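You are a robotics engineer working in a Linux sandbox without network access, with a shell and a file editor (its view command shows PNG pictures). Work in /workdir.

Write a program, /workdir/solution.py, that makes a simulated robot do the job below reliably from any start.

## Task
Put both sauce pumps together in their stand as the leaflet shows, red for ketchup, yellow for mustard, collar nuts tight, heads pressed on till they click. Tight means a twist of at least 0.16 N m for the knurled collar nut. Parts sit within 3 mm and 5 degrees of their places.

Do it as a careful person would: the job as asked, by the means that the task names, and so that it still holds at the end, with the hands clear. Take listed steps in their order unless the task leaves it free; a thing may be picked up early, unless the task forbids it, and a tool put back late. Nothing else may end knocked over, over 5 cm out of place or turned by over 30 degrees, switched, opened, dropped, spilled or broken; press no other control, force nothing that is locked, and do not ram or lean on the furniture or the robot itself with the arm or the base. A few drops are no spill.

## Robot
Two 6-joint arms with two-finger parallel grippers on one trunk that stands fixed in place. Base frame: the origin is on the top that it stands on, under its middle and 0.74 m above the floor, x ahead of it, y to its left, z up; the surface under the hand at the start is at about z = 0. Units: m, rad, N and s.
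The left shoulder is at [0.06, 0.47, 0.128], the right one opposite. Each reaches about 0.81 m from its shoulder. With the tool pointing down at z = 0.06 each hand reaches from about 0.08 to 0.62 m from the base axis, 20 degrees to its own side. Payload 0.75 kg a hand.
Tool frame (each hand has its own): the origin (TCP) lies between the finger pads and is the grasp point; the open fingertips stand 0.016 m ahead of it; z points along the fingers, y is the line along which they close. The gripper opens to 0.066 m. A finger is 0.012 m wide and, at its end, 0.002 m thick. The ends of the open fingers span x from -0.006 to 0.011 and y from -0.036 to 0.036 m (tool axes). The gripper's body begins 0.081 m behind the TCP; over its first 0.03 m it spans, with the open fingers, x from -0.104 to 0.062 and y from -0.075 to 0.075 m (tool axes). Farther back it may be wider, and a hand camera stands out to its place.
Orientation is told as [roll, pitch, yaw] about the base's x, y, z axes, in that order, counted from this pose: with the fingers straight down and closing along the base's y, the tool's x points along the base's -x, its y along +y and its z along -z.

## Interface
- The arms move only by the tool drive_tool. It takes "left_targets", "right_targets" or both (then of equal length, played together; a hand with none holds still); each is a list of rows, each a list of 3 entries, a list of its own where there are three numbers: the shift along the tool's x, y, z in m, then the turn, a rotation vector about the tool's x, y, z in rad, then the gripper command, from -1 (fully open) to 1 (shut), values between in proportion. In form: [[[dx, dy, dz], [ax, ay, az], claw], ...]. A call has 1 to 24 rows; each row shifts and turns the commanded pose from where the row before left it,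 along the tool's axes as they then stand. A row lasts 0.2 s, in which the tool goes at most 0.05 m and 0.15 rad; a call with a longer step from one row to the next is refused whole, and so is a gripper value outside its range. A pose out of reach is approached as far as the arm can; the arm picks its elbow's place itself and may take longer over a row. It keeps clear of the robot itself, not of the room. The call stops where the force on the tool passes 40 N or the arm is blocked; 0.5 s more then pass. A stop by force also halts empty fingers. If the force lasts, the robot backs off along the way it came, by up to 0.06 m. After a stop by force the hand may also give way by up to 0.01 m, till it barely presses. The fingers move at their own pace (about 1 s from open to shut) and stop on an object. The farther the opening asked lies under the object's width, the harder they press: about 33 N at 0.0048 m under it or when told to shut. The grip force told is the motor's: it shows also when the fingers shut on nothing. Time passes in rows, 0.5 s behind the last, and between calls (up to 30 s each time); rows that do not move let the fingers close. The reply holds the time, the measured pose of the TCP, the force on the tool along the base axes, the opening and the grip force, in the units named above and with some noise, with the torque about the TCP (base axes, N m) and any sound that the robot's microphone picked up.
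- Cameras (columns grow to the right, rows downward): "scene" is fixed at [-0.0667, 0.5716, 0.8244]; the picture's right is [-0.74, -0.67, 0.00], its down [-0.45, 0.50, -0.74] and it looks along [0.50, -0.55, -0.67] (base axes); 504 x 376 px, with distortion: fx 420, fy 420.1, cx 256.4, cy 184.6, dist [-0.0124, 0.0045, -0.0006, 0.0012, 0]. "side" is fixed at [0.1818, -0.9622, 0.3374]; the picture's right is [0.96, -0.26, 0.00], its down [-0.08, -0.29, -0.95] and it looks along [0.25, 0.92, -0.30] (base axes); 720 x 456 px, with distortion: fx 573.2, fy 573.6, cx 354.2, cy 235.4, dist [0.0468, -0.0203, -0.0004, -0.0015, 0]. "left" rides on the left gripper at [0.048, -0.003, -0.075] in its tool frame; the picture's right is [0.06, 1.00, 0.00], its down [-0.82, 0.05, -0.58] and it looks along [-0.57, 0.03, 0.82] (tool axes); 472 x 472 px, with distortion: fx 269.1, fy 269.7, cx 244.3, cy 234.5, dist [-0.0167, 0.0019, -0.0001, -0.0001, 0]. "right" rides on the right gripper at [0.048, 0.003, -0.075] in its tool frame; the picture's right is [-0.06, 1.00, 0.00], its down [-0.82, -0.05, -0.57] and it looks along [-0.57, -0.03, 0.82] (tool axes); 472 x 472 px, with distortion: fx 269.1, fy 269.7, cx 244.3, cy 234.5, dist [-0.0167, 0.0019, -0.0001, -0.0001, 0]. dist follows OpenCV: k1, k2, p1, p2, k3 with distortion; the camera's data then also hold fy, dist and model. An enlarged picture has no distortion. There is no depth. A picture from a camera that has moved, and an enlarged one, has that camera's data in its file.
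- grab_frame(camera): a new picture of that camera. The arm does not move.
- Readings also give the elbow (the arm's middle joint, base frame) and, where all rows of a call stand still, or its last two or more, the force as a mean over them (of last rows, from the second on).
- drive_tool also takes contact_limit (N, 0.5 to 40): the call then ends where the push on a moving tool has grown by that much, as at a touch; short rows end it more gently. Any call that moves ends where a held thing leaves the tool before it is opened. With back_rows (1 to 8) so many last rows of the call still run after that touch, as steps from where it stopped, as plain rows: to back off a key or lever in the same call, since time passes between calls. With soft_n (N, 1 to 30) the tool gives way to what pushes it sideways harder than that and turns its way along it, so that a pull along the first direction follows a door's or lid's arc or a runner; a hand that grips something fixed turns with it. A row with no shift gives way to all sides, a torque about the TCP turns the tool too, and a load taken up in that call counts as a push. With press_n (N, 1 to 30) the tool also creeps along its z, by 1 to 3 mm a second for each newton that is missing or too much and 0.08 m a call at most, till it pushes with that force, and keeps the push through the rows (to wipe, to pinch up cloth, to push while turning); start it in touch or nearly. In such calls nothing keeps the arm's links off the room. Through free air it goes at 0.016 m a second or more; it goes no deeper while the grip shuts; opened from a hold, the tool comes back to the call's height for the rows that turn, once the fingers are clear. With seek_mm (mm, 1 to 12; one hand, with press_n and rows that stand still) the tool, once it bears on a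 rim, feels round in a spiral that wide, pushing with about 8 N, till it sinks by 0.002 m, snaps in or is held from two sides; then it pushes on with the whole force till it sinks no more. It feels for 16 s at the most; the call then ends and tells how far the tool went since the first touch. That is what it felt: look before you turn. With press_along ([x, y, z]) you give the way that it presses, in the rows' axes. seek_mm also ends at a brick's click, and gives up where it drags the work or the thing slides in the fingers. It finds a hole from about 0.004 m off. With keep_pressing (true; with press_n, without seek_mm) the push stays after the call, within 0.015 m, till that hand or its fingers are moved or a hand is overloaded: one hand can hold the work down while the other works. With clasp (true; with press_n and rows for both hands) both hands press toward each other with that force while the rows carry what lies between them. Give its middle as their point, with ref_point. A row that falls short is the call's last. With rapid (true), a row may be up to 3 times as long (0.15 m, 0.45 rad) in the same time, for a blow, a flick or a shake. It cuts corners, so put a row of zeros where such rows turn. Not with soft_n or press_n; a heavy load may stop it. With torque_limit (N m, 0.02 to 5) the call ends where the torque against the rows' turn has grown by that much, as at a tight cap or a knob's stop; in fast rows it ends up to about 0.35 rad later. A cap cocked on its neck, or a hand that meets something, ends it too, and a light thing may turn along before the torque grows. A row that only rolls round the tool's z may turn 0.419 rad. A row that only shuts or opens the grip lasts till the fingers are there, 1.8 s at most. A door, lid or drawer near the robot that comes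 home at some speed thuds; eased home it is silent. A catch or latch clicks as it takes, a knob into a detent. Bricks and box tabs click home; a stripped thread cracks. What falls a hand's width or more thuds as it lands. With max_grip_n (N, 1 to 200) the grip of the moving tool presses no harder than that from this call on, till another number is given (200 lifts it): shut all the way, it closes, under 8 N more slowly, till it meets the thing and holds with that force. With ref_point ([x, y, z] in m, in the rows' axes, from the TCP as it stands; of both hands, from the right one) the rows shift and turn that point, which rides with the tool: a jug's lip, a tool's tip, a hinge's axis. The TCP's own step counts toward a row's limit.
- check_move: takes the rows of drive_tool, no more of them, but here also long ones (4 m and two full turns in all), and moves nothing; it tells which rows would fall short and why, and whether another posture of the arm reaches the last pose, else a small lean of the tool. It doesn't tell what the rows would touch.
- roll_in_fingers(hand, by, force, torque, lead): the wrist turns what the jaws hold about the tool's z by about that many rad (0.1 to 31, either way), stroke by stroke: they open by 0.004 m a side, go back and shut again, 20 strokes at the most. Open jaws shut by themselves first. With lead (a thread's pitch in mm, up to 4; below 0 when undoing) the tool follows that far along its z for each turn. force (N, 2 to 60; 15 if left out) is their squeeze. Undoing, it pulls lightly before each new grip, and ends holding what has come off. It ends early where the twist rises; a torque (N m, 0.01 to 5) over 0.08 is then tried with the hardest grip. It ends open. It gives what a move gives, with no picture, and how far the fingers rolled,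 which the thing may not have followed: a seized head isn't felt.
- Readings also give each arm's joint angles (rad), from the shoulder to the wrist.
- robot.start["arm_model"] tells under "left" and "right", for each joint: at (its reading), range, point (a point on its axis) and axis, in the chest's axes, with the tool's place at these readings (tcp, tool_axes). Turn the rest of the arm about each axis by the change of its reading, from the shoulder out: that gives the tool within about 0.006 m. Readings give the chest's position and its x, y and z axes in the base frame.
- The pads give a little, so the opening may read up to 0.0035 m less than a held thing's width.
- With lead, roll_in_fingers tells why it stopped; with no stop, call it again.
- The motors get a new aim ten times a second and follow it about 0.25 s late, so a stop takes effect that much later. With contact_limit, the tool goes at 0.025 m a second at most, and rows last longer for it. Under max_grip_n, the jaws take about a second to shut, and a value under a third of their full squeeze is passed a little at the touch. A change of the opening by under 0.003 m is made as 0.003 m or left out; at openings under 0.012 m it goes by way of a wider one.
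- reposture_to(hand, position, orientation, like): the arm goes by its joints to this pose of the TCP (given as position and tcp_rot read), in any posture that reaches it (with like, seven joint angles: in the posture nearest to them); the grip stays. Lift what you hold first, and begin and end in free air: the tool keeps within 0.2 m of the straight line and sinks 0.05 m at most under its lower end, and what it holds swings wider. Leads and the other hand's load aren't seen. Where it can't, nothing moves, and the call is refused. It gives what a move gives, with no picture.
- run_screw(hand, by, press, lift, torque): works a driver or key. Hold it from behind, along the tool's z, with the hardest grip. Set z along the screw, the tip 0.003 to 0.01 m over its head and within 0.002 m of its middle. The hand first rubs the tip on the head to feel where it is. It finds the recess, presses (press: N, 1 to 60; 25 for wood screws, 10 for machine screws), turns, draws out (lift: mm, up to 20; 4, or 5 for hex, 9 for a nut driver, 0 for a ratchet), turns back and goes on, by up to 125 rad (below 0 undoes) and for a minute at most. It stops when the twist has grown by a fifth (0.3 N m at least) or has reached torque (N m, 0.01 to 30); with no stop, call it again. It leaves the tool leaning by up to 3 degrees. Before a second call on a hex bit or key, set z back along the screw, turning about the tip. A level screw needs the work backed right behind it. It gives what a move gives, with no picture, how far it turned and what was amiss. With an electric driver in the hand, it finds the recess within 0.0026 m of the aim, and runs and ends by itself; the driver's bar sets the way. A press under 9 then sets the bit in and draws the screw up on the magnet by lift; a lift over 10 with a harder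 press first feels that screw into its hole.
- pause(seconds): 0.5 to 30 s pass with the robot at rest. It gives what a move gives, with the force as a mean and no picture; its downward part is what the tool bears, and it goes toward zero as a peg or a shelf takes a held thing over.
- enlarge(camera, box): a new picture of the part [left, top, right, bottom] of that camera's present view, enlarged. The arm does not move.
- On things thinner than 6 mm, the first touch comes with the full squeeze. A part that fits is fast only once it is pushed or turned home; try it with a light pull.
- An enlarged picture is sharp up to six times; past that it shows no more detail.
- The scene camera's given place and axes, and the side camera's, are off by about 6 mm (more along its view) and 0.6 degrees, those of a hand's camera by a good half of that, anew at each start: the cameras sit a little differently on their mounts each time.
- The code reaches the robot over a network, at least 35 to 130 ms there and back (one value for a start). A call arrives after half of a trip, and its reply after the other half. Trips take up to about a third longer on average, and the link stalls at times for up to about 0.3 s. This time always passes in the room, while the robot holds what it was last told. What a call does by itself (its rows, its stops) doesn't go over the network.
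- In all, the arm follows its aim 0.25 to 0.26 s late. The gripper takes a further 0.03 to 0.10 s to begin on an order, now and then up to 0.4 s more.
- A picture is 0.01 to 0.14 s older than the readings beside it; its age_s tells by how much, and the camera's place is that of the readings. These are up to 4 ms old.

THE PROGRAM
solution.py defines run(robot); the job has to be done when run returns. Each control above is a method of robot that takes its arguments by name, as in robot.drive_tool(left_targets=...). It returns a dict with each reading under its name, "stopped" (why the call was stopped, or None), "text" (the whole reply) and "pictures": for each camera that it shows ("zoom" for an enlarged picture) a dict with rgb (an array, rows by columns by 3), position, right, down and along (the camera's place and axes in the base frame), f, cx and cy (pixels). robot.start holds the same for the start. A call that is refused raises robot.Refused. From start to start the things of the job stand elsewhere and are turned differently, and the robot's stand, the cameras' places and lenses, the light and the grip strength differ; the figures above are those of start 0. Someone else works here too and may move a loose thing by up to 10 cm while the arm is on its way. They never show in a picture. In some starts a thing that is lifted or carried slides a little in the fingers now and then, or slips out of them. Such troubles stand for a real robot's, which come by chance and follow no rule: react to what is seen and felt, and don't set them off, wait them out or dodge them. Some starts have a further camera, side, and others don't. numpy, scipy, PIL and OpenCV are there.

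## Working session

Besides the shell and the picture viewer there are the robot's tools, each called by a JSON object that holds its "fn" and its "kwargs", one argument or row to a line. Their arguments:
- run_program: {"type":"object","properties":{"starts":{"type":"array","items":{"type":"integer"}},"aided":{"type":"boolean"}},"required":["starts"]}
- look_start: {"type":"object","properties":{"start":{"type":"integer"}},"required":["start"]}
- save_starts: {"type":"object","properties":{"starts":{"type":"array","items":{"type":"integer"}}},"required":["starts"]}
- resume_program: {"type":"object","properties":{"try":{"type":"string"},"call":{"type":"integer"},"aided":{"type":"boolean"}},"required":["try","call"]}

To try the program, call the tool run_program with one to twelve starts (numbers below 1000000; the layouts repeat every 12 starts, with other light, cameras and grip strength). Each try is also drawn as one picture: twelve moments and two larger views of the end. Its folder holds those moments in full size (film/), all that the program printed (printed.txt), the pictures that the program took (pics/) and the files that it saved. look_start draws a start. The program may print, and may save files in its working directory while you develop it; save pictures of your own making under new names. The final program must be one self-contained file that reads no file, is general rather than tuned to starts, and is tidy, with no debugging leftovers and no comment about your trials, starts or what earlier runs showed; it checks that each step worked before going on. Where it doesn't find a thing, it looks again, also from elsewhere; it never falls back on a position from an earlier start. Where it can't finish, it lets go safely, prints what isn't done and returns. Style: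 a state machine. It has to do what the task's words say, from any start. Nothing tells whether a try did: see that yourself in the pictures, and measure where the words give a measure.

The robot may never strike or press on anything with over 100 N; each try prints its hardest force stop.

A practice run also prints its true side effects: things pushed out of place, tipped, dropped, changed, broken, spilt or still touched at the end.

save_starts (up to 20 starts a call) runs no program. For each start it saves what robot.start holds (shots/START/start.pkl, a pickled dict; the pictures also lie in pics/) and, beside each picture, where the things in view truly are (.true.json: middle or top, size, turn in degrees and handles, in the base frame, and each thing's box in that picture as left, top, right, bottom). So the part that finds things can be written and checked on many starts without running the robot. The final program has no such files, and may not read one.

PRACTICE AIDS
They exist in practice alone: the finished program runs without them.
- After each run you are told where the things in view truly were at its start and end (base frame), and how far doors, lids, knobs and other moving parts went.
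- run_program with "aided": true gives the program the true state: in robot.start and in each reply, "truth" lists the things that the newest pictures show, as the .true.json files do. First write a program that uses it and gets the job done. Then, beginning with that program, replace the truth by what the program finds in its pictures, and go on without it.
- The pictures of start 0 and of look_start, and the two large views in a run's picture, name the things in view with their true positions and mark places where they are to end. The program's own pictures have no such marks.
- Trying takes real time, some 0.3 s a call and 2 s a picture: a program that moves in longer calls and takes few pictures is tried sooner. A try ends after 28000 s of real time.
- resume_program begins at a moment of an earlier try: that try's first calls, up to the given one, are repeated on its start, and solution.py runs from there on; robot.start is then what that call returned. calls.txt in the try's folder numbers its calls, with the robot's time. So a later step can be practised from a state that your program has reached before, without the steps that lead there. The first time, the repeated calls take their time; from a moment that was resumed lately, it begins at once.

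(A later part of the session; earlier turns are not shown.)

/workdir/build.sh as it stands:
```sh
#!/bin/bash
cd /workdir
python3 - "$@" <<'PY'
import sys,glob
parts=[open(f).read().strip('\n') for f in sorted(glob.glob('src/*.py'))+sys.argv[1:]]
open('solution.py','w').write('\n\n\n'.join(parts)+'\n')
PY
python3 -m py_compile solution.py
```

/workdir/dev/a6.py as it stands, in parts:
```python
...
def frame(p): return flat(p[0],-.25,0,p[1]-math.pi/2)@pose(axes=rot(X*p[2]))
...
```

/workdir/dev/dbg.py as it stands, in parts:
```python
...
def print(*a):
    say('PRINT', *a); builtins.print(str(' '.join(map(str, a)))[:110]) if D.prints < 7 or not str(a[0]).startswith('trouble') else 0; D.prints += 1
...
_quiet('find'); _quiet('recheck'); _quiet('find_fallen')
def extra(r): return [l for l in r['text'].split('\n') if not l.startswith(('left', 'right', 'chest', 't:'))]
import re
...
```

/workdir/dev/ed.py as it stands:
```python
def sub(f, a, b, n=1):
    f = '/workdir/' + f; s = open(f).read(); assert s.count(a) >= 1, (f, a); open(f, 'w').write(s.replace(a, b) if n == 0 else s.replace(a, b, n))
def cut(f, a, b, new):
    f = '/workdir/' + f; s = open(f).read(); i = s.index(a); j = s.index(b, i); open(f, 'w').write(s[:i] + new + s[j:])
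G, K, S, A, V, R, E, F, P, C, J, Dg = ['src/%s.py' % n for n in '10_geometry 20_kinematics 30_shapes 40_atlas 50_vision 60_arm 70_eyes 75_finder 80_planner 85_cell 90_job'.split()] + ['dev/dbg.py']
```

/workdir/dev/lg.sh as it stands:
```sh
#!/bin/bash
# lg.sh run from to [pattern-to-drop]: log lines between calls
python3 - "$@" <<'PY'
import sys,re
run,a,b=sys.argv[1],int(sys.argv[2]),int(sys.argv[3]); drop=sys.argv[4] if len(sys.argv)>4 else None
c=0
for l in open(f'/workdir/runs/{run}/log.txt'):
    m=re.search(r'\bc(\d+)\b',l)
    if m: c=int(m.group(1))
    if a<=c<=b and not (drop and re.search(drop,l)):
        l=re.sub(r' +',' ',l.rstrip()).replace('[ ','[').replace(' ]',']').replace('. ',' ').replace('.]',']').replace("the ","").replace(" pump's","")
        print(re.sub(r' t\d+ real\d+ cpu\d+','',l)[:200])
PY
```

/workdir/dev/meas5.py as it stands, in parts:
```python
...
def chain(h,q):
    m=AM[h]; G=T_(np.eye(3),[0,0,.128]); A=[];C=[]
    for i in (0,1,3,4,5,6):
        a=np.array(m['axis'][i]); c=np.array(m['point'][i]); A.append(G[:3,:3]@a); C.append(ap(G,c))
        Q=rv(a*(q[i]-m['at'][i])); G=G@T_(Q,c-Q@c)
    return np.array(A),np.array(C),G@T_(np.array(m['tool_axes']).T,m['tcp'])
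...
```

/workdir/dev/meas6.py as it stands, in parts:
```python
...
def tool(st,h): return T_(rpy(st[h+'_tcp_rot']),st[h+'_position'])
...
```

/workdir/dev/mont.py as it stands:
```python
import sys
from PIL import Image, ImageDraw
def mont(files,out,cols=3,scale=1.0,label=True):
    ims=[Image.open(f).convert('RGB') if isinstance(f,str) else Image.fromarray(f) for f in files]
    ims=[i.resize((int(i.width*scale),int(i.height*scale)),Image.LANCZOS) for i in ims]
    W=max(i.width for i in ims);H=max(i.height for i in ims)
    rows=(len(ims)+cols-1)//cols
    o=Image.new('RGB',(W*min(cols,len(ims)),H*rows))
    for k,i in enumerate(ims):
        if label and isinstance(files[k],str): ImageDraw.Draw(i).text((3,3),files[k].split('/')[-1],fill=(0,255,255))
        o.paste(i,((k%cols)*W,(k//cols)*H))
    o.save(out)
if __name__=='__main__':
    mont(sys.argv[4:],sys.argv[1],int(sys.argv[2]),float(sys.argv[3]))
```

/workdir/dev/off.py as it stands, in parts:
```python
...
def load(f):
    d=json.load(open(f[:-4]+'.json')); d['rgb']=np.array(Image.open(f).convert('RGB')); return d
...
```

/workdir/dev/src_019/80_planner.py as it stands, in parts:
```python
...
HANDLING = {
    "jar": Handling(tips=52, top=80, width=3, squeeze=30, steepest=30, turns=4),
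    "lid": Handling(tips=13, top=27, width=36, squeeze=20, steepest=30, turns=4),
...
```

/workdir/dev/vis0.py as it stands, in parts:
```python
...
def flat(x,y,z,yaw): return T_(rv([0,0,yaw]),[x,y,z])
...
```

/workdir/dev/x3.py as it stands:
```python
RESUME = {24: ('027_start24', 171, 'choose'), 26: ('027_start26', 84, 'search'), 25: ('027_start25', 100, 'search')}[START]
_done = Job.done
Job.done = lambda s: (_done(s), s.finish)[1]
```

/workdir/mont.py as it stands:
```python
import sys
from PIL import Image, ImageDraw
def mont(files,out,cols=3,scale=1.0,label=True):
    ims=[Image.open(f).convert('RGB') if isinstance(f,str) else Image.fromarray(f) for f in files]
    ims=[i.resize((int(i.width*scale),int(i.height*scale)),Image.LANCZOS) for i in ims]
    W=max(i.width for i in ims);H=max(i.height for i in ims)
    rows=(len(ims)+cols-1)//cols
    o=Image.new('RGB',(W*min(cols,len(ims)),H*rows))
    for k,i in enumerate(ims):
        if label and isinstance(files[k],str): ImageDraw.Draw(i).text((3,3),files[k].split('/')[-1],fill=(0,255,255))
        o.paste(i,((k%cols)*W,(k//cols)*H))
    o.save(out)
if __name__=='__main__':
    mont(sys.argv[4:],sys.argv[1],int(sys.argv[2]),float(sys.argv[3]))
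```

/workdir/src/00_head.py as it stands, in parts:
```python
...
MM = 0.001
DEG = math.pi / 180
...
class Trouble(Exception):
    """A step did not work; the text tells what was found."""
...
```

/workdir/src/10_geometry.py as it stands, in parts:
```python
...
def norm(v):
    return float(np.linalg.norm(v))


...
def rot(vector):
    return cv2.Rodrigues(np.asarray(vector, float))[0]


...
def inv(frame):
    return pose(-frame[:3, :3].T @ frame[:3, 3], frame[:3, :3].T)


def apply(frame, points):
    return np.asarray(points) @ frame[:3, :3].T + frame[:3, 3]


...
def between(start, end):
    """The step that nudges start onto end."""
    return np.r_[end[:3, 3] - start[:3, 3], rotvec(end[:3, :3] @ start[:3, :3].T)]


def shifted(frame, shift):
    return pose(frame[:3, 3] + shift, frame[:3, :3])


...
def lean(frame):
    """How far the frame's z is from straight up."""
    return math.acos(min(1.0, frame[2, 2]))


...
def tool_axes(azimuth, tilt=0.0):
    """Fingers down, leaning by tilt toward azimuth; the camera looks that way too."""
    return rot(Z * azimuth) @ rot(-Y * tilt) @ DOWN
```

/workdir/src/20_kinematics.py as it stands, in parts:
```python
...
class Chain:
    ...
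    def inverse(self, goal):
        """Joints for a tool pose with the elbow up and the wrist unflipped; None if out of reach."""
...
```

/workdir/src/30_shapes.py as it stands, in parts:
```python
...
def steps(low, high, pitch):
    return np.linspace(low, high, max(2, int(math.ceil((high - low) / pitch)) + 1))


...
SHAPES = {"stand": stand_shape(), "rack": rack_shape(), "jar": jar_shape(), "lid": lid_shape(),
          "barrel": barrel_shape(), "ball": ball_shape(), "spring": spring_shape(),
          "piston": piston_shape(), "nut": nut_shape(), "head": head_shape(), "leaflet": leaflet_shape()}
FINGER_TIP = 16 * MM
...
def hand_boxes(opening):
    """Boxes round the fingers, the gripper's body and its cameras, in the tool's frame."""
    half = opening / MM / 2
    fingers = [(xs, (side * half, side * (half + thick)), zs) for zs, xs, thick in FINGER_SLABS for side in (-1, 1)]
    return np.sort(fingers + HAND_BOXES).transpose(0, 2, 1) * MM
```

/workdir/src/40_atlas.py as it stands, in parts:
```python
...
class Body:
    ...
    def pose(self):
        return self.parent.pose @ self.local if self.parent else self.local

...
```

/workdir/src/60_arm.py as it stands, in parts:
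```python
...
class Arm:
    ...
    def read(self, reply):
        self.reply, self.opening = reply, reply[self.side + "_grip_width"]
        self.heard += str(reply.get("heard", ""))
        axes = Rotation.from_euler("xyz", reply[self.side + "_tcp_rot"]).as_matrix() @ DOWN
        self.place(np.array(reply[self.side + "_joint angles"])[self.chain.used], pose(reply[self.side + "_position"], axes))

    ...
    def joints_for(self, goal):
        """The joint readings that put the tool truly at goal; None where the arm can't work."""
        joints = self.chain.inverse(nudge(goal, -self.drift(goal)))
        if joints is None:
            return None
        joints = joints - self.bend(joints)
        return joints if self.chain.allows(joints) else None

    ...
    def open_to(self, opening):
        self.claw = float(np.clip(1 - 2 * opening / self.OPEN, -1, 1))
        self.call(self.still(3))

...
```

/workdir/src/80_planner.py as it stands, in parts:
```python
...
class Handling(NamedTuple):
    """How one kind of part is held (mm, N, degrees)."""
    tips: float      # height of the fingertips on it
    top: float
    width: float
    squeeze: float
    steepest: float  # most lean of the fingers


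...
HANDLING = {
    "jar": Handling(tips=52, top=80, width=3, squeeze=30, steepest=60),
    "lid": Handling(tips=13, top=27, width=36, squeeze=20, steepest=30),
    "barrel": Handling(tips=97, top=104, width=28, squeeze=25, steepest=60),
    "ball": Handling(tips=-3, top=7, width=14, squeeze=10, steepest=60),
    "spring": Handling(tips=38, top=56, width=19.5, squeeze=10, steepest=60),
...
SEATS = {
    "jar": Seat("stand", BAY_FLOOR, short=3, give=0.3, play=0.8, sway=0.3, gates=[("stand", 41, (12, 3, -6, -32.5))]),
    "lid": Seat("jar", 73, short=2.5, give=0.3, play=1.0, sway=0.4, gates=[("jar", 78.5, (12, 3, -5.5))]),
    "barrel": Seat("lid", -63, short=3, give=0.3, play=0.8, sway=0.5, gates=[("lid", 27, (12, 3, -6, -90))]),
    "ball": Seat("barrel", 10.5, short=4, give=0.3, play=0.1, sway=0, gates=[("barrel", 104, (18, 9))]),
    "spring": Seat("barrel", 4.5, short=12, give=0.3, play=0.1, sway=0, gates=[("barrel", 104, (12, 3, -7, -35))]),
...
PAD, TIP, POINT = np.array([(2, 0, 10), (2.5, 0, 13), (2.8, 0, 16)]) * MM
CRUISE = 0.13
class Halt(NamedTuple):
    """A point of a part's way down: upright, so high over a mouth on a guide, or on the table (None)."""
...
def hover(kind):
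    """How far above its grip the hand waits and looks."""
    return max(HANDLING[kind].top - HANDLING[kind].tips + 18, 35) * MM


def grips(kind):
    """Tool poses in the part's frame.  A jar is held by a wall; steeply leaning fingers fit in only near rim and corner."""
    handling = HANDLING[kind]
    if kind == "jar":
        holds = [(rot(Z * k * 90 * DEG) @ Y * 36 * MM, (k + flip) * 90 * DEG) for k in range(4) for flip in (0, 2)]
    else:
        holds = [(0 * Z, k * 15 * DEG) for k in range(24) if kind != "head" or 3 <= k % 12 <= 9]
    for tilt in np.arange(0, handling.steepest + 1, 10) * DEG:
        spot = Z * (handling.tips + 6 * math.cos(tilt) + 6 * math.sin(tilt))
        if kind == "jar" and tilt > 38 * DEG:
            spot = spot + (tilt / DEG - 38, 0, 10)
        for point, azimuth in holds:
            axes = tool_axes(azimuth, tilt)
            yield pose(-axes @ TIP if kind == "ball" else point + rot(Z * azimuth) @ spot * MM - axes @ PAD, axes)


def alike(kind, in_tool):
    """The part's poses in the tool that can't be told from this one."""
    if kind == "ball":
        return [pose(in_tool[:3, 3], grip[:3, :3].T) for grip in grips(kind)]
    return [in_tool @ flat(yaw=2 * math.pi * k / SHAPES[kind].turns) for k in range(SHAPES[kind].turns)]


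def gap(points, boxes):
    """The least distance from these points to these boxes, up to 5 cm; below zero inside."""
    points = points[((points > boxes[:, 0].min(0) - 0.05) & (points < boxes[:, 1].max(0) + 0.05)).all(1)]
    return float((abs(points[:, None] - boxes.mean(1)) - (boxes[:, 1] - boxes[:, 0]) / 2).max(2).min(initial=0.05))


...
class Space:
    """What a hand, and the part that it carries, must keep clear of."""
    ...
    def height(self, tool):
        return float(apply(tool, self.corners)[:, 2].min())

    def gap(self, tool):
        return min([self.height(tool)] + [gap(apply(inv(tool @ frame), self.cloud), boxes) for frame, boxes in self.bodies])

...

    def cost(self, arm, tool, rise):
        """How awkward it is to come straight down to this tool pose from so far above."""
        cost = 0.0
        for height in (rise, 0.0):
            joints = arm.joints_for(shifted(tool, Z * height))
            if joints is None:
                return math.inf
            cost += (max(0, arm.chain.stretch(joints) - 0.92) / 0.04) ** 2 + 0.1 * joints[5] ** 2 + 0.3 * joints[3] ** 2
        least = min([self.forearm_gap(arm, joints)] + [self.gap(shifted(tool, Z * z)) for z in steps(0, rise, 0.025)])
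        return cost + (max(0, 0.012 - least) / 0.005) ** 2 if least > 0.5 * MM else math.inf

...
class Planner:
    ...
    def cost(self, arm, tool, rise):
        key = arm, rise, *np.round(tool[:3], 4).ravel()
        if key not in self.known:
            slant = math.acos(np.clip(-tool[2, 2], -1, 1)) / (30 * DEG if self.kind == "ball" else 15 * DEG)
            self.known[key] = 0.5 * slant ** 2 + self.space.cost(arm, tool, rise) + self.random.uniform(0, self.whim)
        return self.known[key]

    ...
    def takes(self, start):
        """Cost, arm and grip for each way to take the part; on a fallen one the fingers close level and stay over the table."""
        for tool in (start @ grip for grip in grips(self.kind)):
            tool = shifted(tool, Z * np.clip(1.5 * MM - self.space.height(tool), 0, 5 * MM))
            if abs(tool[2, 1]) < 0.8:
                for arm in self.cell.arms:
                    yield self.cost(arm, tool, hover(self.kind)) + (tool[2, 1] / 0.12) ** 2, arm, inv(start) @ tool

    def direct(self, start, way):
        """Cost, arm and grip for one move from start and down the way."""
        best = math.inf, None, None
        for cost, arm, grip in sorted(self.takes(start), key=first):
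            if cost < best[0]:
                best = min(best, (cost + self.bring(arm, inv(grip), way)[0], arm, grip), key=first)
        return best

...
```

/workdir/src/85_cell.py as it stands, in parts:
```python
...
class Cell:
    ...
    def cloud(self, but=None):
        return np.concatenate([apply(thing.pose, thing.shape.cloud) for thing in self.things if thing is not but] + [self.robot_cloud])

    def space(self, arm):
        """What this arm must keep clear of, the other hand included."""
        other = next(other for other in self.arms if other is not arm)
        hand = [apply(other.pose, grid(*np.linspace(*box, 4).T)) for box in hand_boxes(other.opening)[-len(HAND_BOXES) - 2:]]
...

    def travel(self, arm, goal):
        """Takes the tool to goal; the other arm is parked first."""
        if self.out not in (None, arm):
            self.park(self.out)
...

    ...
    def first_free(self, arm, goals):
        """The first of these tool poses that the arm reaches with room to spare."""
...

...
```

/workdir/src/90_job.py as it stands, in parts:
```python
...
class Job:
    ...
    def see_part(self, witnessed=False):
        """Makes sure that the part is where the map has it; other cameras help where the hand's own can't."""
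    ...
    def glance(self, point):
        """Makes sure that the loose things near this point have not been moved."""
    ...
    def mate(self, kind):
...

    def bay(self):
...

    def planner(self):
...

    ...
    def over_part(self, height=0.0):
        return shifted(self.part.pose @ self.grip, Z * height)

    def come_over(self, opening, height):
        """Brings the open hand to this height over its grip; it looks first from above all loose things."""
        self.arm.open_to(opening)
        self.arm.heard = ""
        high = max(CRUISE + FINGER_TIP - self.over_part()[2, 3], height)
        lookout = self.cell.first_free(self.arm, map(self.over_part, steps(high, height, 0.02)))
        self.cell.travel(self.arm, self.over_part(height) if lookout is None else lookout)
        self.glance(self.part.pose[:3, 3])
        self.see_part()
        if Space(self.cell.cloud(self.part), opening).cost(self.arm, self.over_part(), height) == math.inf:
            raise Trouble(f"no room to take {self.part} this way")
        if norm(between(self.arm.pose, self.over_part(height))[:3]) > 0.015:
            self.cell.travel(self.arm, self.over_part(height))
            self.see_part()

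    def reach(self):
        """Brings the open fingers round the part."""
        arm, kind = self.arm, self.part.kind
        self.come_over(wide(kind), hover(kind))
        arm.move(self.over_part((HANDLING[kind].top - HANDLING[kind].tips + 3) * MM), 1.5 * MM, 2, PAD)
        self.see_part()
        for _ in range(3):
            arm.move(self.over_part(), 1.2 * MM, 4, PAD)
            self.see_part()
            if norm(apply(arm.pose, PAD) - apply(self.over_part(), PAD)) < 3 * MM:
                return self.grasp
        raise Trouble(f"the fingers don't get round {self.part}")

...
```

{"fn": "resume_program", "kwargs": {
  "try": "027_start24",
  "call": 171,
  "aided": true
}}

```text
start 24: the program ran to its end; ended at 282 s after 21 calls; force stops 0; side effects: none; picture: runs/030_start24/film.png
truly, at the start (base frame, m): pump stand middle [0.375, -0.144, 0.021], turned -85.0 degrees; sauce jar middle [0.378, 0.032, 0.04], turned -84.0 degrees; jar lid middle [0.213, 0.03, 0.014], turned -100.0 degrees; pump barrel middle [0.508, 0.196, 0.057], turned -85.0 degrees; valve ball middle [0.52, 0.056, 0.022], turned -85.0 degrees; pump spring middle [0.512, 0.146, 0.033], turned -85.0 degrees; red piston middle [0.516, 0.1, 0.049], turned -85.0 degrees; sauce jar middle [0.391, -0.323, 0.04], turned -77.0 degrees; jar lid middle [0.191, -0.341, 0.014], turned -76.0 degrees; pump barrel middle [0.502, -0.486, 0.057], turned -89.0 degrees; valve ball middle [0.498, -0.346, 0.022], turned -89.0 degrees; pump spring middle [0.501, -0.436, 0.033], turned -89.0 degrees; yellow piston middle [0.5, -0.39, 0.049], turned -89.0 degrees; knurled collar nut middle [0.366, 0.139, 0.013], turned -64.0 degrees; red pump head middle [0.2, 0.165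, 0.012], turned -80.0 degrees; knurled collar nut middle [0.365, -0.489, 0.013], turned -108.0 degrees
truly, at the end (base frame, m): pump stand middle [0.375, -0.144, 0.021], turned -85.0 degrees; sauce jar middle [0.38, -0.088, 0.049], turned 95.0 degrees; jar lid middle [0.213, 0.03, 0.014], turned -100.0 degrees; pump barrel middle [0.508, 0.196, 0.057], turned -85.0 degrees; valve ball middle [0.52, 0.056, 0.022], turned -85.0 degrees; pump spring middle [0.512, 0.146, 0.033], turned -85.0 degrees; red piston middle [0.516, 0.1, 0.049], turned -85.0 degrees; sauce jar middle [0.385, -0.423, 0.038], turned 85.0 degrees; jar lid middle [0.191, -0.341, 0.014], turned -76.0 degrees; pump barrel middle [0.502, -0.486, 0.057], turned -89.0 degrees; valve ball middle [0.498, -0.346, 0.022], turned -89.0 degrees; pump spring middle [0.501, -0.436, 0.033], turned -89.0 degrees; yellow piston middle [0.5, -0.39, 0.049], turned -89.0 degrees; knurled collar nut middle [0.366, 0.14, 0.013], turned -65.0 degrees; red pump head middle [0.2, 0.165, 0.012], turned -80.0 degrees; knurled collar nut middle [0.365, -0.489, 0.013], turned -108.0 degrees
trouble: no arm can move the yellow pump's jar
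trouble: no arm can move the yellow pump's jar
trouble: no arm can move the yellow pump's jar
trouble: no arm can move the yellow pump's jar
trouble: no arm can move the yellow pump's jar
trouble: no arm can move the yellow pump's jar
trouble: no arm can move the yellow pump's jar
not done: set in yellow jar, set in red lid, set in yellow lid, set in red barrel, set in yellow barrel, set i
```

```bash
cd /workdir && cat > dev/ck.py <<'EOF'
# offline access to a checkpoint:  exec, then job = ck(run, call)
exec(open('/workdir/dev/off.py').read())
class _U(pickle.Unpickler):
    def persistent_load(s, p): return None if p == 'robot' else SHAPES[p[6:]] if p.startswith('shape:') else globals()[p[6:]]
def ck(run, call): return _U(open('/workdir/runs/%s/ck/%04d.pkl' % (run, call), 'rb')).load()
EOF
cat > /tmp/a.py <<'EOF'
exec(open('/workdir/dev/ck.py').read())
job=ck('027_start24',171); p=job.planner(); part=job.part
print(part.pose[:3,3]*1e3, part.pose[:3,2])
for c,arm,g in p.takes(part.pose):
    t=part.pose@g
    if t[2,2]<-.6:
        q=arm.joints_for(t)
        print(arm.side,'%.1f'%c,'tilt %.0f'%(math.acos(-t[2,2])/DEG),arm.chain.inverse(t), q is not None,'gap %.1f h %.1f'%(p.space.gap(t)*1e3,p.space.height(t)*1e3), [(str(o)[4:],round(gap(apply(inv(t)@o.pose,o.shape.cloud),hand_boxes(.023))*1e3)) for o in job.cell.things if gap(apply(inv(t)@o.pose,o.shape.cloud),hand_boxes(.023))<.005])
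# general feasibility in free places
for ctr in [(.39,-.32),(.3,-.3),(.38,.03),(.28,-.05)]:
  out=''
  for a in range(0,360,30):
    ax=rot(Z*a*DEG)@rot(Y*90*DEG); part.local=pose(np.r_[ctr,.0375]-ax[:,2]*.04,ax)
    way=[Halt(job.mate(g), job.bay() @ flat(z=m * MM), h * MM) for g,m,hs in SEATS['jar'].gates for h in hs]
    pl=job.planner(); out+=' %d:%.0f/%.0f'%(a,min(c for c,_,_ in pl.takes(part.pose)),pl.direct(part.pose,way)[0])
  print(ctr,out)
EOF
python3 /tmp/a.py
```

```text
[ 379.1 -458.1   38.7] [ 0.1  1.  -0. ]
right inf tilt 50 [ 0.6  0.5  1.7 -0.7  1.6 -0.7] True gap -26.5 h -0.0 [('stand', -27), ("yellow pump's jar", -3)]
left inf tilt 50 None False gap -26.5 h -0.0 [('stand', -27), ("yellow pump's jar", -3)]
right inf tilt 50 [ 0.7  0.4  1.9 -0.6  1.5 -0.5] True gap -25.8 h -0.2 [('stand', -26), ("yellow pump's jar", -3)]
left inf tilt 50 None False gap -25.8 h -0.2 [('stand', -26), ("yellow pump's jar", -3)]
right inf tilt 40 [ 0.5  0.5  1.7 -0.6  1.4 -0.7] True gap -17.2 h 11.8 [('stand', -17), ("yellow pump's jar", -5)]
left inf tilt 40 None False gap -17.2 h 11.8 [('stand', -17), ("yellow pump's jar", -5)]
right inf tilt 40 [ 0.6  0.3  2.  -0.5  1.4 -0.6] True gap -20.0 h 11.6 [('stand', -20), ("yellow pump's jar", -5)]
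left inf tilt 40 None False gap -20.0 h 11.6 [('stand', -20), ("yellow pump's jar", -5)]
right inf tilt 30 [ 0.5  0.4  1.8 -0.5  1.2 -0.8] True gap -6.3 h 7.6 [('stand', -6), ("yellow pump's jar", -6)]
left inf tilt 30 None False gap -6.3 h 7.6 [('stand', -6), ("yellow pump's jar", -6)]
right inf tilt 30 [ 0.6  0.3  2.1 -0.4  1.2 -0.7] True gap -8.6 h 7.4 [('stand', -9), ("yellow pump's jar", -6)]
left inf tilt 30 None False gap -8.6 h 7.4 [('stand', -9), ("yellow pump's jar", -6)]
(0.39, -0.32)  0:inf/inf 30:inf/inf 60:3/13 90:inf/inf 120:6/17 150:4/14 180:5/15 210:inf/inf 240:4/14 270:5/13 300:6/17 330:inf/inf
(0.3, -0.3)  0:5/15 30:3/14 60:inf/inf 90:3/12 120:4/12 150:4/12 180:4/12 210:10/17 240:5/16 270:5/15 300:4/12 330:3/14
(0.38, 0.03)  0:inf/inf 30:inf/inf 60:6/inf 90:4/inf 120:5/inf 150:5/16 180:6/18 210:6/16 240:inf/inf 270:inf/inf 300:inf/inf 330:inf/inf
(0.28, -0.05)  0:inf/inf 30:10/inf 60:7/inf 90:7/inf 120:3/12 150:4/13 180:4/12 210:4/12 240:5/15 270:4/13 300:inf/inf 330:inf/inf
```

```bash
cd /workdir && cat > /tmp/e.py <<'EOF'
exec(open('/workdir/dev/ed.py').read())
cut(P, "def grips(kind):", "def alike(", '''def grips(kind):
    """Tool poses in the part's frame.  A jar is held by a wall; steeply leaning fingers fit in only near rim and corner."""
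    handling = HANDLING[kind]
    slants = [(tilt, Z * handling.tips) for tilt in range(0, handling.steepest + 1, 10)]
    if kind == "jar":
        holds = [(rot(Z * k * 90 * DEG) @ Y * 36, (k + flip) * 90 * DEG) for k in range(4) for flip in (0, 2)]
        slants += [(tilt, X * along + Z * 62) for tilt, along in ((40, 2), (50, 12), (60, 22), (-40, -12), (-50, -22))]
    else:
        holds = [(0 * Z, k * 15 * DEG) for k in range(24) if kind != "head" or 3 <= k % 12 <= 9]
    for (tilt, tips), (wall, azimuth) in itertools.product(slants, holds):
        axes = tool_axes(azimuth, tilt * DEG)
        pad = wall + rot(Z * azimuth) @ tips + Z * 6 * (math.cos(tilt * DEG) + abs(math.sin(tilt * DEG)))
        yield pose(-axes @ TIP if kind == "ball" else pad * MM - axes @ PAD, axes)


''')
sub(P, "width=3, squeeze=30, steepest=60", "width=3, squeeze=30, steepest=30")
sub(P, "    steepest: float  #", "    steepest: int    #")
EOF
python3 /tmp/e.py; python3 /tmp/a.py | tail -4; ./build.sh dev/dbg.py dev/x3.py
```

```text
(0.39, -0.32)  0:7/14 30:inf/inf 60:3/13 90:inf/inf 120:6/15 150:4/12 180:5/13 210:10/14 240:4/13 270:5/14 300:6/14 330:inf/inf
(0.3, -0.3)  0:5/12 30:3/14 60:inf/inf 90:3/12 120:4/12 150:4/12 180:4/13 210:10/17 240:5/12 270:5/12 300:4/12 330:3/12
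(0.38, 0.03)  0:inf/inf 30:inf/inf 60:6/inf 90:4/inf 120:5/inf 150:5/15 180:6/12 210:6/13 240:inf/inf 270:inf/inf 300:inf/inf 330:inf/inf
(0.28, -0.05)  0:inf/inf 30:10/inf 60:7/inf 90:7/inf 120:3/12 150:4/13 180:4/12 210:4/13 240:5/15 270:4/13 300:inf/inf 330:inf/inf
```

{"fn": "resume_program", "kwargs": {
  "try": "027_start24",
  "call": 171,
  "aided": true
}}

```text
start 24: the program ran to its end; ended at 365 s after 95 calls; force stops 8, the hardest at 48 N; side effects: none; picture: runs/031_start24/film.png
truly, at the start (base frame, m): pump stand middle [0.375, -0.144, 0.021], turned -85.0 degrees; sauce jar middle [0.378, 0.032, 0.04], turned -84.0 degrees; jar lid middle [0.213, 0.03, 0.014], turned -100.0 degrees; pump barrel middle [0.508, 0.196, 0.057], turned -85.0 degrees; valve ball middle [0.52, 0.056, 0.022], turned -85.0 degrees; pump spring middle [0.512, 0.146, 0.033], turned -85.0 degrees; red piston middle [0.516, 0.1, 0.049], turned -85.0 degrees; sauce jar middle [0.391, -0.323, 0.04], turned -77.0 degrees; jar lid middle [0.191, -0.341, 0.014], turned -76.0 degrees; pump barrel middle [0.502, -0.486, 0.057], turned -89.0 degrees; valve ball middle [0.498, -0.346, 0.022], turned -89.0 degrees; pump spring middle [0.501, -0.436, 0.033], turned -89.0 degrees; yellow piston middle [0.5, -0.39, 0.049], turned -89.0 degrees; knurled collar nut middle [0.366, 0.139, 0.013], turned -64.0 degrees; red pump head middle [0.2, 0.165, 0.012], turned -80.0 degrees; knurled collar nut middle [0.365, -0.489, 0.013], turned -108.0 degrees
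truly, at the end (base frame, m): pump stand middle [0.375, -0.144, 0.021], turned -85.0 degrees; sauce jar middle [0.38, -0.088, 0.049], turned 95.0 degrees; jar lid middle [0.213, 0.03, 0.014], turned -100.0 degrees; pump barrel middle [0.508, 0.196, 0.057], turned -85.0 degrees; valve ball middle [0.52, 0.056, 0.022], turned -85.0 degrees; pump spring middle [0.512, 0.146, 0.033], turned -85.0 degrees; red piston middle [0.516, 0.1, 0.049], turned -85.0 degrees; sauce jar middle [0.385, -0.423, 0.038], turned 85.0 degrees; jar lid middle [0.191, -0.341, 0.014], turned -76.0 degrees; pump barrel middle [0.502, -0.486, 0.057], turned -89.0 degrees; valve ball middle [0.498, -0.346, 0.022], turned -89.0 degrees; pump spring middle [0.501, -0.436, 0.033], turned -89.0 degrees; yellow piston middle [0.5, -0.39, 0.049], turned -89.0 degrees; knurled collar nut middle [0.366, 0.14, 0.013], turned -65.0 degrees; red pump head middle [0.2, 0.165, 0.012], turned -80.0 degrees; knurled collar nut middle [0.365, -0.489, 0.013], turned -108.0 degrees
trouble: the right arm was stopped: stopped in row 3 (right hand): the force on the tool passed its limit at 4
trouble: the right arm was stopped: stopped in row 4 (right hand): the force on the tool passed its limit at 4
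trouble: the right arm was stopped: stopped in row 4 (right hand): the force on the tool passed its limit at 4
trouble: the right arm was stopped: stopped in row 4 (right hand): the force on the tool passed its limit at 4
trouble: the right arm was stopped: stopped in row 4 (right hand): the force on the tool passed its limit at 4
trouble: the right arm was stopped: stopped in row 3 (right hand): the force on the tool passed its limit at 4
trouble: the right arm was stopped: stopped in row 4 (right hand): the force on the tool passed its limit at 4
not done: set in yellow jar, set in red lid, set in yellow lid, set in red barrel, set in yellow barrel, set i
```

```bash
cd /workdir && dev/lg.sh 031_start24 171 192 'fit c' | cut -c1-130; python3 - <<'EOF'
import pickle
for c,k,a,r in pickle.load(open('/workdir/runs/031_start24/moves.pkl','rb'))[:10]: print(c,r['right_position'],r['right_joint angles'],r['right_force'],r['right_moment'])
EOF
ls runs/031_start24/film | head -30
```

```text
STATE choose c171
STATE reach c171 yellow jar right tilt 50 az -95 -> stand
 c174 r drive1 [-7.1 55.7 -107.5] miss [0.6 1.6 3.2] F [0.8 -0.4 2.3] w 24.2
 LOOK c175 ri rack:0.92 head:0.79 nut:- jar:0.73
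 LOOK c176 ri jar:0.73
 c177 r drive1 [-0.9 -2.4 -69.6] miss [4.8 -3.7 11.9] F [2.6 2.5 23.5] w 24.3
 LOOK c178 ri jar:0.00
 LOOK c181 ri+si+sc jar:0.51
 NOTE c182 ['stops so far: 1, hardest at 46 N', 'stopped in row 3 (right hand): force on tool passed its limit at 46 N (readings a
PRINT trouble: right arm was stopped: stopped in row 3 (right hand): force on tool passed its limit at 46 N (readings are from aft
STATE recover c182 yellow jar
 NOTE c183 ['stops so far: 1, hardest at 46 N']
 NOTE c184 ['stops so far: 1, hardest at 46 N']
 NOTE c185 ['stops so far: 1, hardest at 46 N']
 c185 r drive2 [0 0 29.9] miss [-1.8 0.8 2.8] F [1 0.2 -3.9] w 24.2
STATE choose c185
STATE reach c185 yellow jar right tilt 50 az -95 -> stand
 NOTE c186 ['stops so far: 1, hardest at 46 N']
 NOTE c187 ['stops so far: 1, hardest at 46 N']
 c187 r drive1 [-7.2 2.5 22.3] miss [-0.1 -0.4 1.2] F [0.1 0.1 -3.9] w 24.2
 LOOK c188 ri rack:0.93 head:0.83 nut:- jar:0.75
 LOOK c189 ri jar:0.75
 NOTE c190 ['stops so far: 1, hardest at 46 N']
 c190 r drive1 [0.2 -0.2 -67.9] miss [5.6 -2.8 12.4] F [1.7 2.2 21.2] w 24.2
 LOOK c191 ri jar:0.00
172 [0.3602, -0.4411, 0.2533] [0.129, -0.192, 0.0, 1.7, -0.052, 1.63, -0.304] [6.0, 0.8, 2.2] [-0.01, -0.07, -0.04]
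173 [0.3574, -0.3883, 0.1614] [0.628, 0.152, 0.0, 1.812, -0.585, 1.735, 2.121] [1.8, -0.3, 1.5] [0.17, -0.08, 0.07]
174 [0.3586, -0.3774, 0.1533] [0.698, 0.211, 0.0, 1.82, -0.665, 1.754, 2.477] [0.8, -0.4, 2.3] [0.15, -0.01, 0.05]
177 [0.3631, -0.3832, 0.0951] [0.688, 0.309, 0.0, 1.906, -0.679, 1.602, 2.609] [2.6, 2.5, 23.5] [-0.23, -0.14, -0.19]
182 [0.3672, -0.3833, 0.095] [0.689, 0.309, 0.0, 1.908, -0.698, 1.588, 2.646] [0.5, 1.0, 5.5] [0.15, -0.1, 0.07]
183 [0.3673, -0.3834, 0.095] [0.689, 0.309, 0.0, 1.908, -0.698, 1.588, 2.646] [1.6, 0.9, 4.3] [0.15, -0.1, 0.06]
184 [0.3673, -0.3834, 0.095] [0.689, 0.309, 0.0, 1.908, -0.698, 1.588, 2.646] [0.7, 2.2, 4.2] [0.17, -0.11, 0.04]
185 [0.3652, -0.3826, 0.128] [0.689, 0.243, 0.0, 1.874, -0.693, 1.662, 2.587] [1.0, 0.2, -3.9] [0.22, -0.04, 0.09]
186 [0.3652, -0.3826, 0.1281] [0.689, 0.243, 0.0, 1.874, -0.693, 1.662, 2.587] [0.4, 0.1, -5.1] [0.25, -0.04, 0.09]
187 [0.3576, -0.3808, 0.1516] [0.691, 0.208, 0.0, 1.831, -0.661, 1.749, 2.468] [0.1, 0.1, -3.9] [0.13, -0.09, 0.1]
00_243s.png
01_257s.png
02_257s.png
03_271s.png
04_285s.png
05_301s.png
06_301s.png
07_319s.png
08_336s.png
09_358s.png
10_358s.png
11_365s.png
```

```bash
cd /workdir && cat > /tmp/e.py <<'EOF'
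exec(open('/workdir/dev/ed.py').read())
sub(P, "def grips(kind):", '''def access(kind, frame):
    """From which side the fingers come to a part at frame: from above, but to a jar through its mouth."""
    return frame[:3, 2] if kind == "jar" else Z


def grips(kind):''')
sub(P, '''    def cost(self, arm, tool, rise):
        """How awkward it is to come straight down to this tool pose from so far above."""''', '''    def cost(self, arm, tool, rise, side=Z):
        """How awkward it is to come straight to this tool pose from so far off on that side."""''')
sub(P, "arm.joints_for(shifted(tool, Z * height))", "arm.joints_for(shifted(tool, side * height))")
sub(P, "self.gap(shifted(tool, Z * z)) for z in", "self.gap(shifted(tool, side * z)) for z in")
sub(P, "    def cost(self, arm, tool, rise):\n        key", "    def cost(self, arm, tool, rise, side=Z):\n        key")
sub(P, "self.space.cost(arm, tool, rise) +", "self.space.cost(arm, tool, rise, side) +")
sub(P, """                    yield self.cost(arm, tool, hover(self.kind)) + (tool[2, 1] / 0.12) ** 2, arm, inv(start) @ tool
""", """                    cost = self.cost(arm, tool, hover(self.kind), access(self.kind, start))
                    yield cost + (tool[2, 1] / 0.12) ** 2, arm, inv(start) @ tool
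""")
sub(J, "return shifted(self.part.pose @ self.grip, Z * height)", "return shifted(self.part.pose @ self.grip, access(self.part.kind, self.part.pose) * height)")
cut(J, "        self.arm.open_to(opening)\n        self.arm.heard", "    def reach(self):", '''        arm, part, goal = self.arm, self.part, self.over_part(height)
        arm.open_to(opening)
        arm.heard = ""
        lookout = self.cell.first_free(arm, (shifted(goal, Z * z) for z in steps(0, max(CRUISE + FINGER_TIP - goal[2, 3], 0), 0.03)[::-1]))
        self.cell.travel(arm, goal if lookout is None else lookout)
        self.glance(part.pose[:3, 3])
        self.see_part()
        if Space(self.cell.cloud(part), opening).cost(arm, self.over_part(), height, access(part.kind, part.pose)) == math.inf:
            raise Trouble(f"no room to take {part} this way")
        if norm(between(arm.pose, self.over_part(height))[:3]) > 0.015:
            self.cell.travel(arm, self.over_part(height))
            self.see_part()

''')
EOF
python3 /tmp/e.py; python3 /tmp/a.py | tail -4; ./build.sh dev/dbg.py dev/x3.py; sed -i "s/'chest', 't:'))/'chest', 't:', 'stops so far'))/" dev/dbg.py; ./build.sh dev/dbg.py dev/x3.py
```

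```text
(0.39, -0.32)  0:11/18 30:inf/inf 60:5/14 90:inf/inf 120:7/17 150:4/12 180:5/15 210:12/16 240:4/14 270:5/16 300:inf/inf 330:inf/inf
(0.3, -0.3)  0:5/15 30:inf/inf 60:inf/inf 90:3/14 120:4/12 150:4/12 180:5/13 210:inf/inf 240:5/15 270:4/15 300:6/14 330:7/14
(0.38, 0.03)  0:inf/inf 30:inf/inf 60:inf/inf 90:inf/inf 120:inf/inf 150:5/16 180:6/16 210:6/13 240:inf/inf 270:inf/inf 300:inf/inf 330:inf/inf
(0.28, -0.05)  0:inf/inf 30:11/inf 60:7/inf 90:6/inf 120:inf/inf 150:inf/inf 180:6/12 210:4/13 240:12/16 270:4/14 300:inf/inf 330:inf/inf
```

{"fn": "resume_program", "kwargs": {
  "try": "027_start24",
  "call": 171,
  "aided": true
}}

```text
start 24: the program ran to its end; ended at 284 s after 21 calls; force stops 0; side effects: none; picture: runs/032_start24/film.png
truly, at the start (base frame, m): pump stand middle [0.375, -0.144, 0.021], turned -85.0 degrees; sauce jar middle [0.378, 0.032, 0.04], turned -84.0 degrees; jar lid middle [0.213, 0.03, 0.014], turned -100.0 degrees; pump barrel middle [0.508, 0.196, 0.057], turned -85.0 degrees; valve ball middle [0.52, 0.056, 0.022], turned -85.0 degrees; pump spring middle [0.512, 0.146, 0.033], turned -85.0 degrees; red piston middle [0.516, 0.1, 0.049], turned -85.0 degrees; sauce jar middle [0.391, -0.323, 0.04], turned -77.0 degrees; jar lid middle [0.191, -0.341, 0.014], turned -76.0 degrees; pump barrel middle [0.502, -0.486, 0.057], turned -89.0 degrees; valve ball middle [0.498, -0.346, 0.022], turned -89.0 degrees; pump spring middle [0.501, -0.436, 0.033], turned -89.0 degrees; yellow piston middle [0.5, -0.39, 0.049], turned -89.0 degrees; knurled collar nut middle [0.366, 0.139, 0.013], turned -64.0 degrees; red pump head middle [0.2, 0.165, 0.012], turned -80.0 degrees; knurled collar nut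 middle [0.365, -0.489, 0.013], turned -108.0 degrees
truly, at the end (base frame, m): pump stand middle [0.375, -0.144, 0.021], turned -85.0 degrees; sauce jar middle [0.38, -0.088, 0.049], turned 95.0 degrees; jar lid middle [0.213, 0.03, 0.014], turned -100.0 degrees; pump barrel middle [0.508, 0.196, 0.057], turned -85.0 degrees; valve ball middle [0.52, 0.056, 0.022], turned -85.0 degrees; pump spring middle [0.512, 0.146, 0.033], turned -85.0 degrees; red piston middle [0.516, 0.1, 0.049], turned -85.0 degrees; sauce jar middle [0.385, -0.423, 0.038], turned 85.0 degrees; jar lid middle [0.191, -0.341, 0.014], turned -76.0 degrees; pump barrel middle [0.502, -0.486, 0.057], turned -89.0 degrees; valve ball middle [0.498, -0.346, 0.022], turned -89.0 degrees; pump spring middle [0.501, -0.436, 0.033], turned -89.0 degrees; yellow piston middle [0.5, -0.39, 0.049], turned -89.0 degrees; knurled collar nut middle [0.366, 0.14, 0.013], turned -65.0 degrees; red pump head middle [0.2, 0.165, 0.012], turned -80.0 degrees; knurled collar nut middle [0.365, -0.489, 0.013], turned -108.0 degrees
trouble: no arm can move the yellow pump's jar
trouble: no arm can move the yellow pump's jar
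trouble: no arm can move the yellow pump's jar
trouble: no arm can move the yellow pump's jar
trouble: no arm can move the yellow pump's jar
trouble: no arm can move the yellow pump's jar
trouble: no arm can move the yellow pump's jar
not done: set in yellow jar, set in red lid, set in yellow lid, set in red barrel, set in yellow barrel, set i
```

```bash
cd /workdir && cat > /tmp/e.py <<'EOF'
exec(open('/workdir/dev/ed.py').read())
sub(P, '''from above, but to a jar through its mouth."""
    return frame[:3, 2] if kind == "jar" else Z''', '''from above; to a fallen jar through its mouth, and from less far."""
    return 0.7 * frame[:3, 2] if kind == "jar" and lean(frame) > 10 * DEG else Z''')
EOF
python3 /tmp/e.py; python3 /tmp/a.py | tail -4; ./build.sh dev/dbg.py dev/x3.py
```

```text
(0.39, -0.32)  0:7/14 30:inf/inf 60:5/15 90:inf/inf 120:13/17 150:4/12 180:5/15 210:11/15 240:4/13 270:5/16 300:6/16 330:inf/inf
(0.3, -0.3)  0:7/15 30:6/16 60:inf/inf 90:3/14 120:4/12 150:4/12 180:4/13 210:inf/inf 240:5/14 270:5/13 300:6/13 330:7/12
(0.38, 0.03)  0:inf/inf 30:inf/inf 60:inf/inf 90:6/inf 120:inf/inf 150:5/15 180:6/16 210:6/13 240:inf/inf 270:inf/inf 300:inf/inf 330:inf/inf
(0.28, -0.05)  0:inf/inf 30:10/inf 60:7/inf 90:7/inf 120:10/18 150:9/16 180:4/12 210:4/13 240:12/16 270:4/13 300:inf/inf 330:inf/inf
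```

{"fn": "resume_program", "kwargs": {
  "try": "027_start26",
  "call": 84,
  "aided": true
}}

```text
start 26: the program ran to its end; ended at 447 s after 189 calls; force stops 0; side effects: none; picture: runs/033_start26/film.png
truly, at the start (base frame, m): pump stand middle [0.329, -0.189, 0.021], turned -109.0 degrees; sauce jar middle [0.325, 0.005, 0.04], turned -97.0 degrees; jar lid middle [0.139, -0.062, 0.014], turned -93.0 degrees; pump barrel middle [0.418, 0.129, 0.057], turned -72.0 degrees; valve ball middle [0.462, -0.004, 0.022], turned -72.0 degrees; pump spring middle [0.434, 0.081, 0.033], turned -72.0 degrees; red piston middle [0.448, 0.038, 0.049], turned -72.0 degrees; sauce jar middle [0.369, -0.379, 0.04], turned -78.0 degrees; jar lid middle [0.156, -0.292, 0.014], turned -75.0 degrees; pump barrel middle [0.481, -0.534, 0.057], turned -93.0 degrees; valve ball middle [0.489, -0.394, 0.022], turned -93.0 degrees; pump spring middle [0.484, -0.484, 0.033], turned -93.0 degrees; yellow piston middle [0.486, -0.438, 0.049], turned -93.0 degrees; knurled collar nut middle [0.33, 0.138, 0.013], turned -78.0 degrees; red pump head middle [0.116, 0.062, 0.012], turned -112.0 degrees; knurled collar nut middle [0.329, -0.554, 0.013], turned -111.0 degrees
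truly, at the end (base frame, m): pump stand middle [0.329, -0.189, 0.021], turned -109.0 degrees; sauce jar middle [0.059, 0.082, 0.038], turned 133.0 degrees; jar lid middle [0.139, -0.062, 0.014], turned -93.0 degrees; pump barrel middle [0.418, 0.129, 0.057], turned -72.0 degrees; valve ball middle [0.462, -0.004, 0.022], turned -72.0 degrees; pump spring middle [0.434, 0.081, 0.033], turned -72.0 degrees; red piston middle [0.448, 0.038, 0.049], turned -72.0 degrees; sauce jar middle [0.369, -0.379, 0.04], turned -78.0 degrees; jar lid middle [0.156, -0.292, 0.014], turned -75.0 degrees; pump barrel middle [0.481, -0.534, 0.057], turned -93.0 degrees; valve ball middle [0.489, -0.394, 0.022], turned -93.0 degrees; pump spring middle [0.484, -0.484, 0.033], turned -93.0 degrees; yellow piston middle [0.486, -0.438, 0.049], turned -93.0 degrees; knurled collar nut middle [0.33, 0.138, 0.013], turned -78.0 degrees; red pump head middle [-0.004, 0.096, 0.012], turned -39.0 degrees; knurled collar nut middle [0.329, -0.554, 0.013], turned -111.0 degrees
trouble: the right arm can't reach there
trouble: the fingers don't get round the red pump's jar
trouble: the fingers don't get round the red pump's jar
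trouble: the fingers don't get round the red pump's jar
trouble: the fingers don't get round the red pump's jar
trouble: no arm can move the red pump's jar
trouble: no arm can move the red pump's jar
not done: set in red jar, set in yellow jar, set in red lid, set in yellow lid, set in red barrel, set in yell
```

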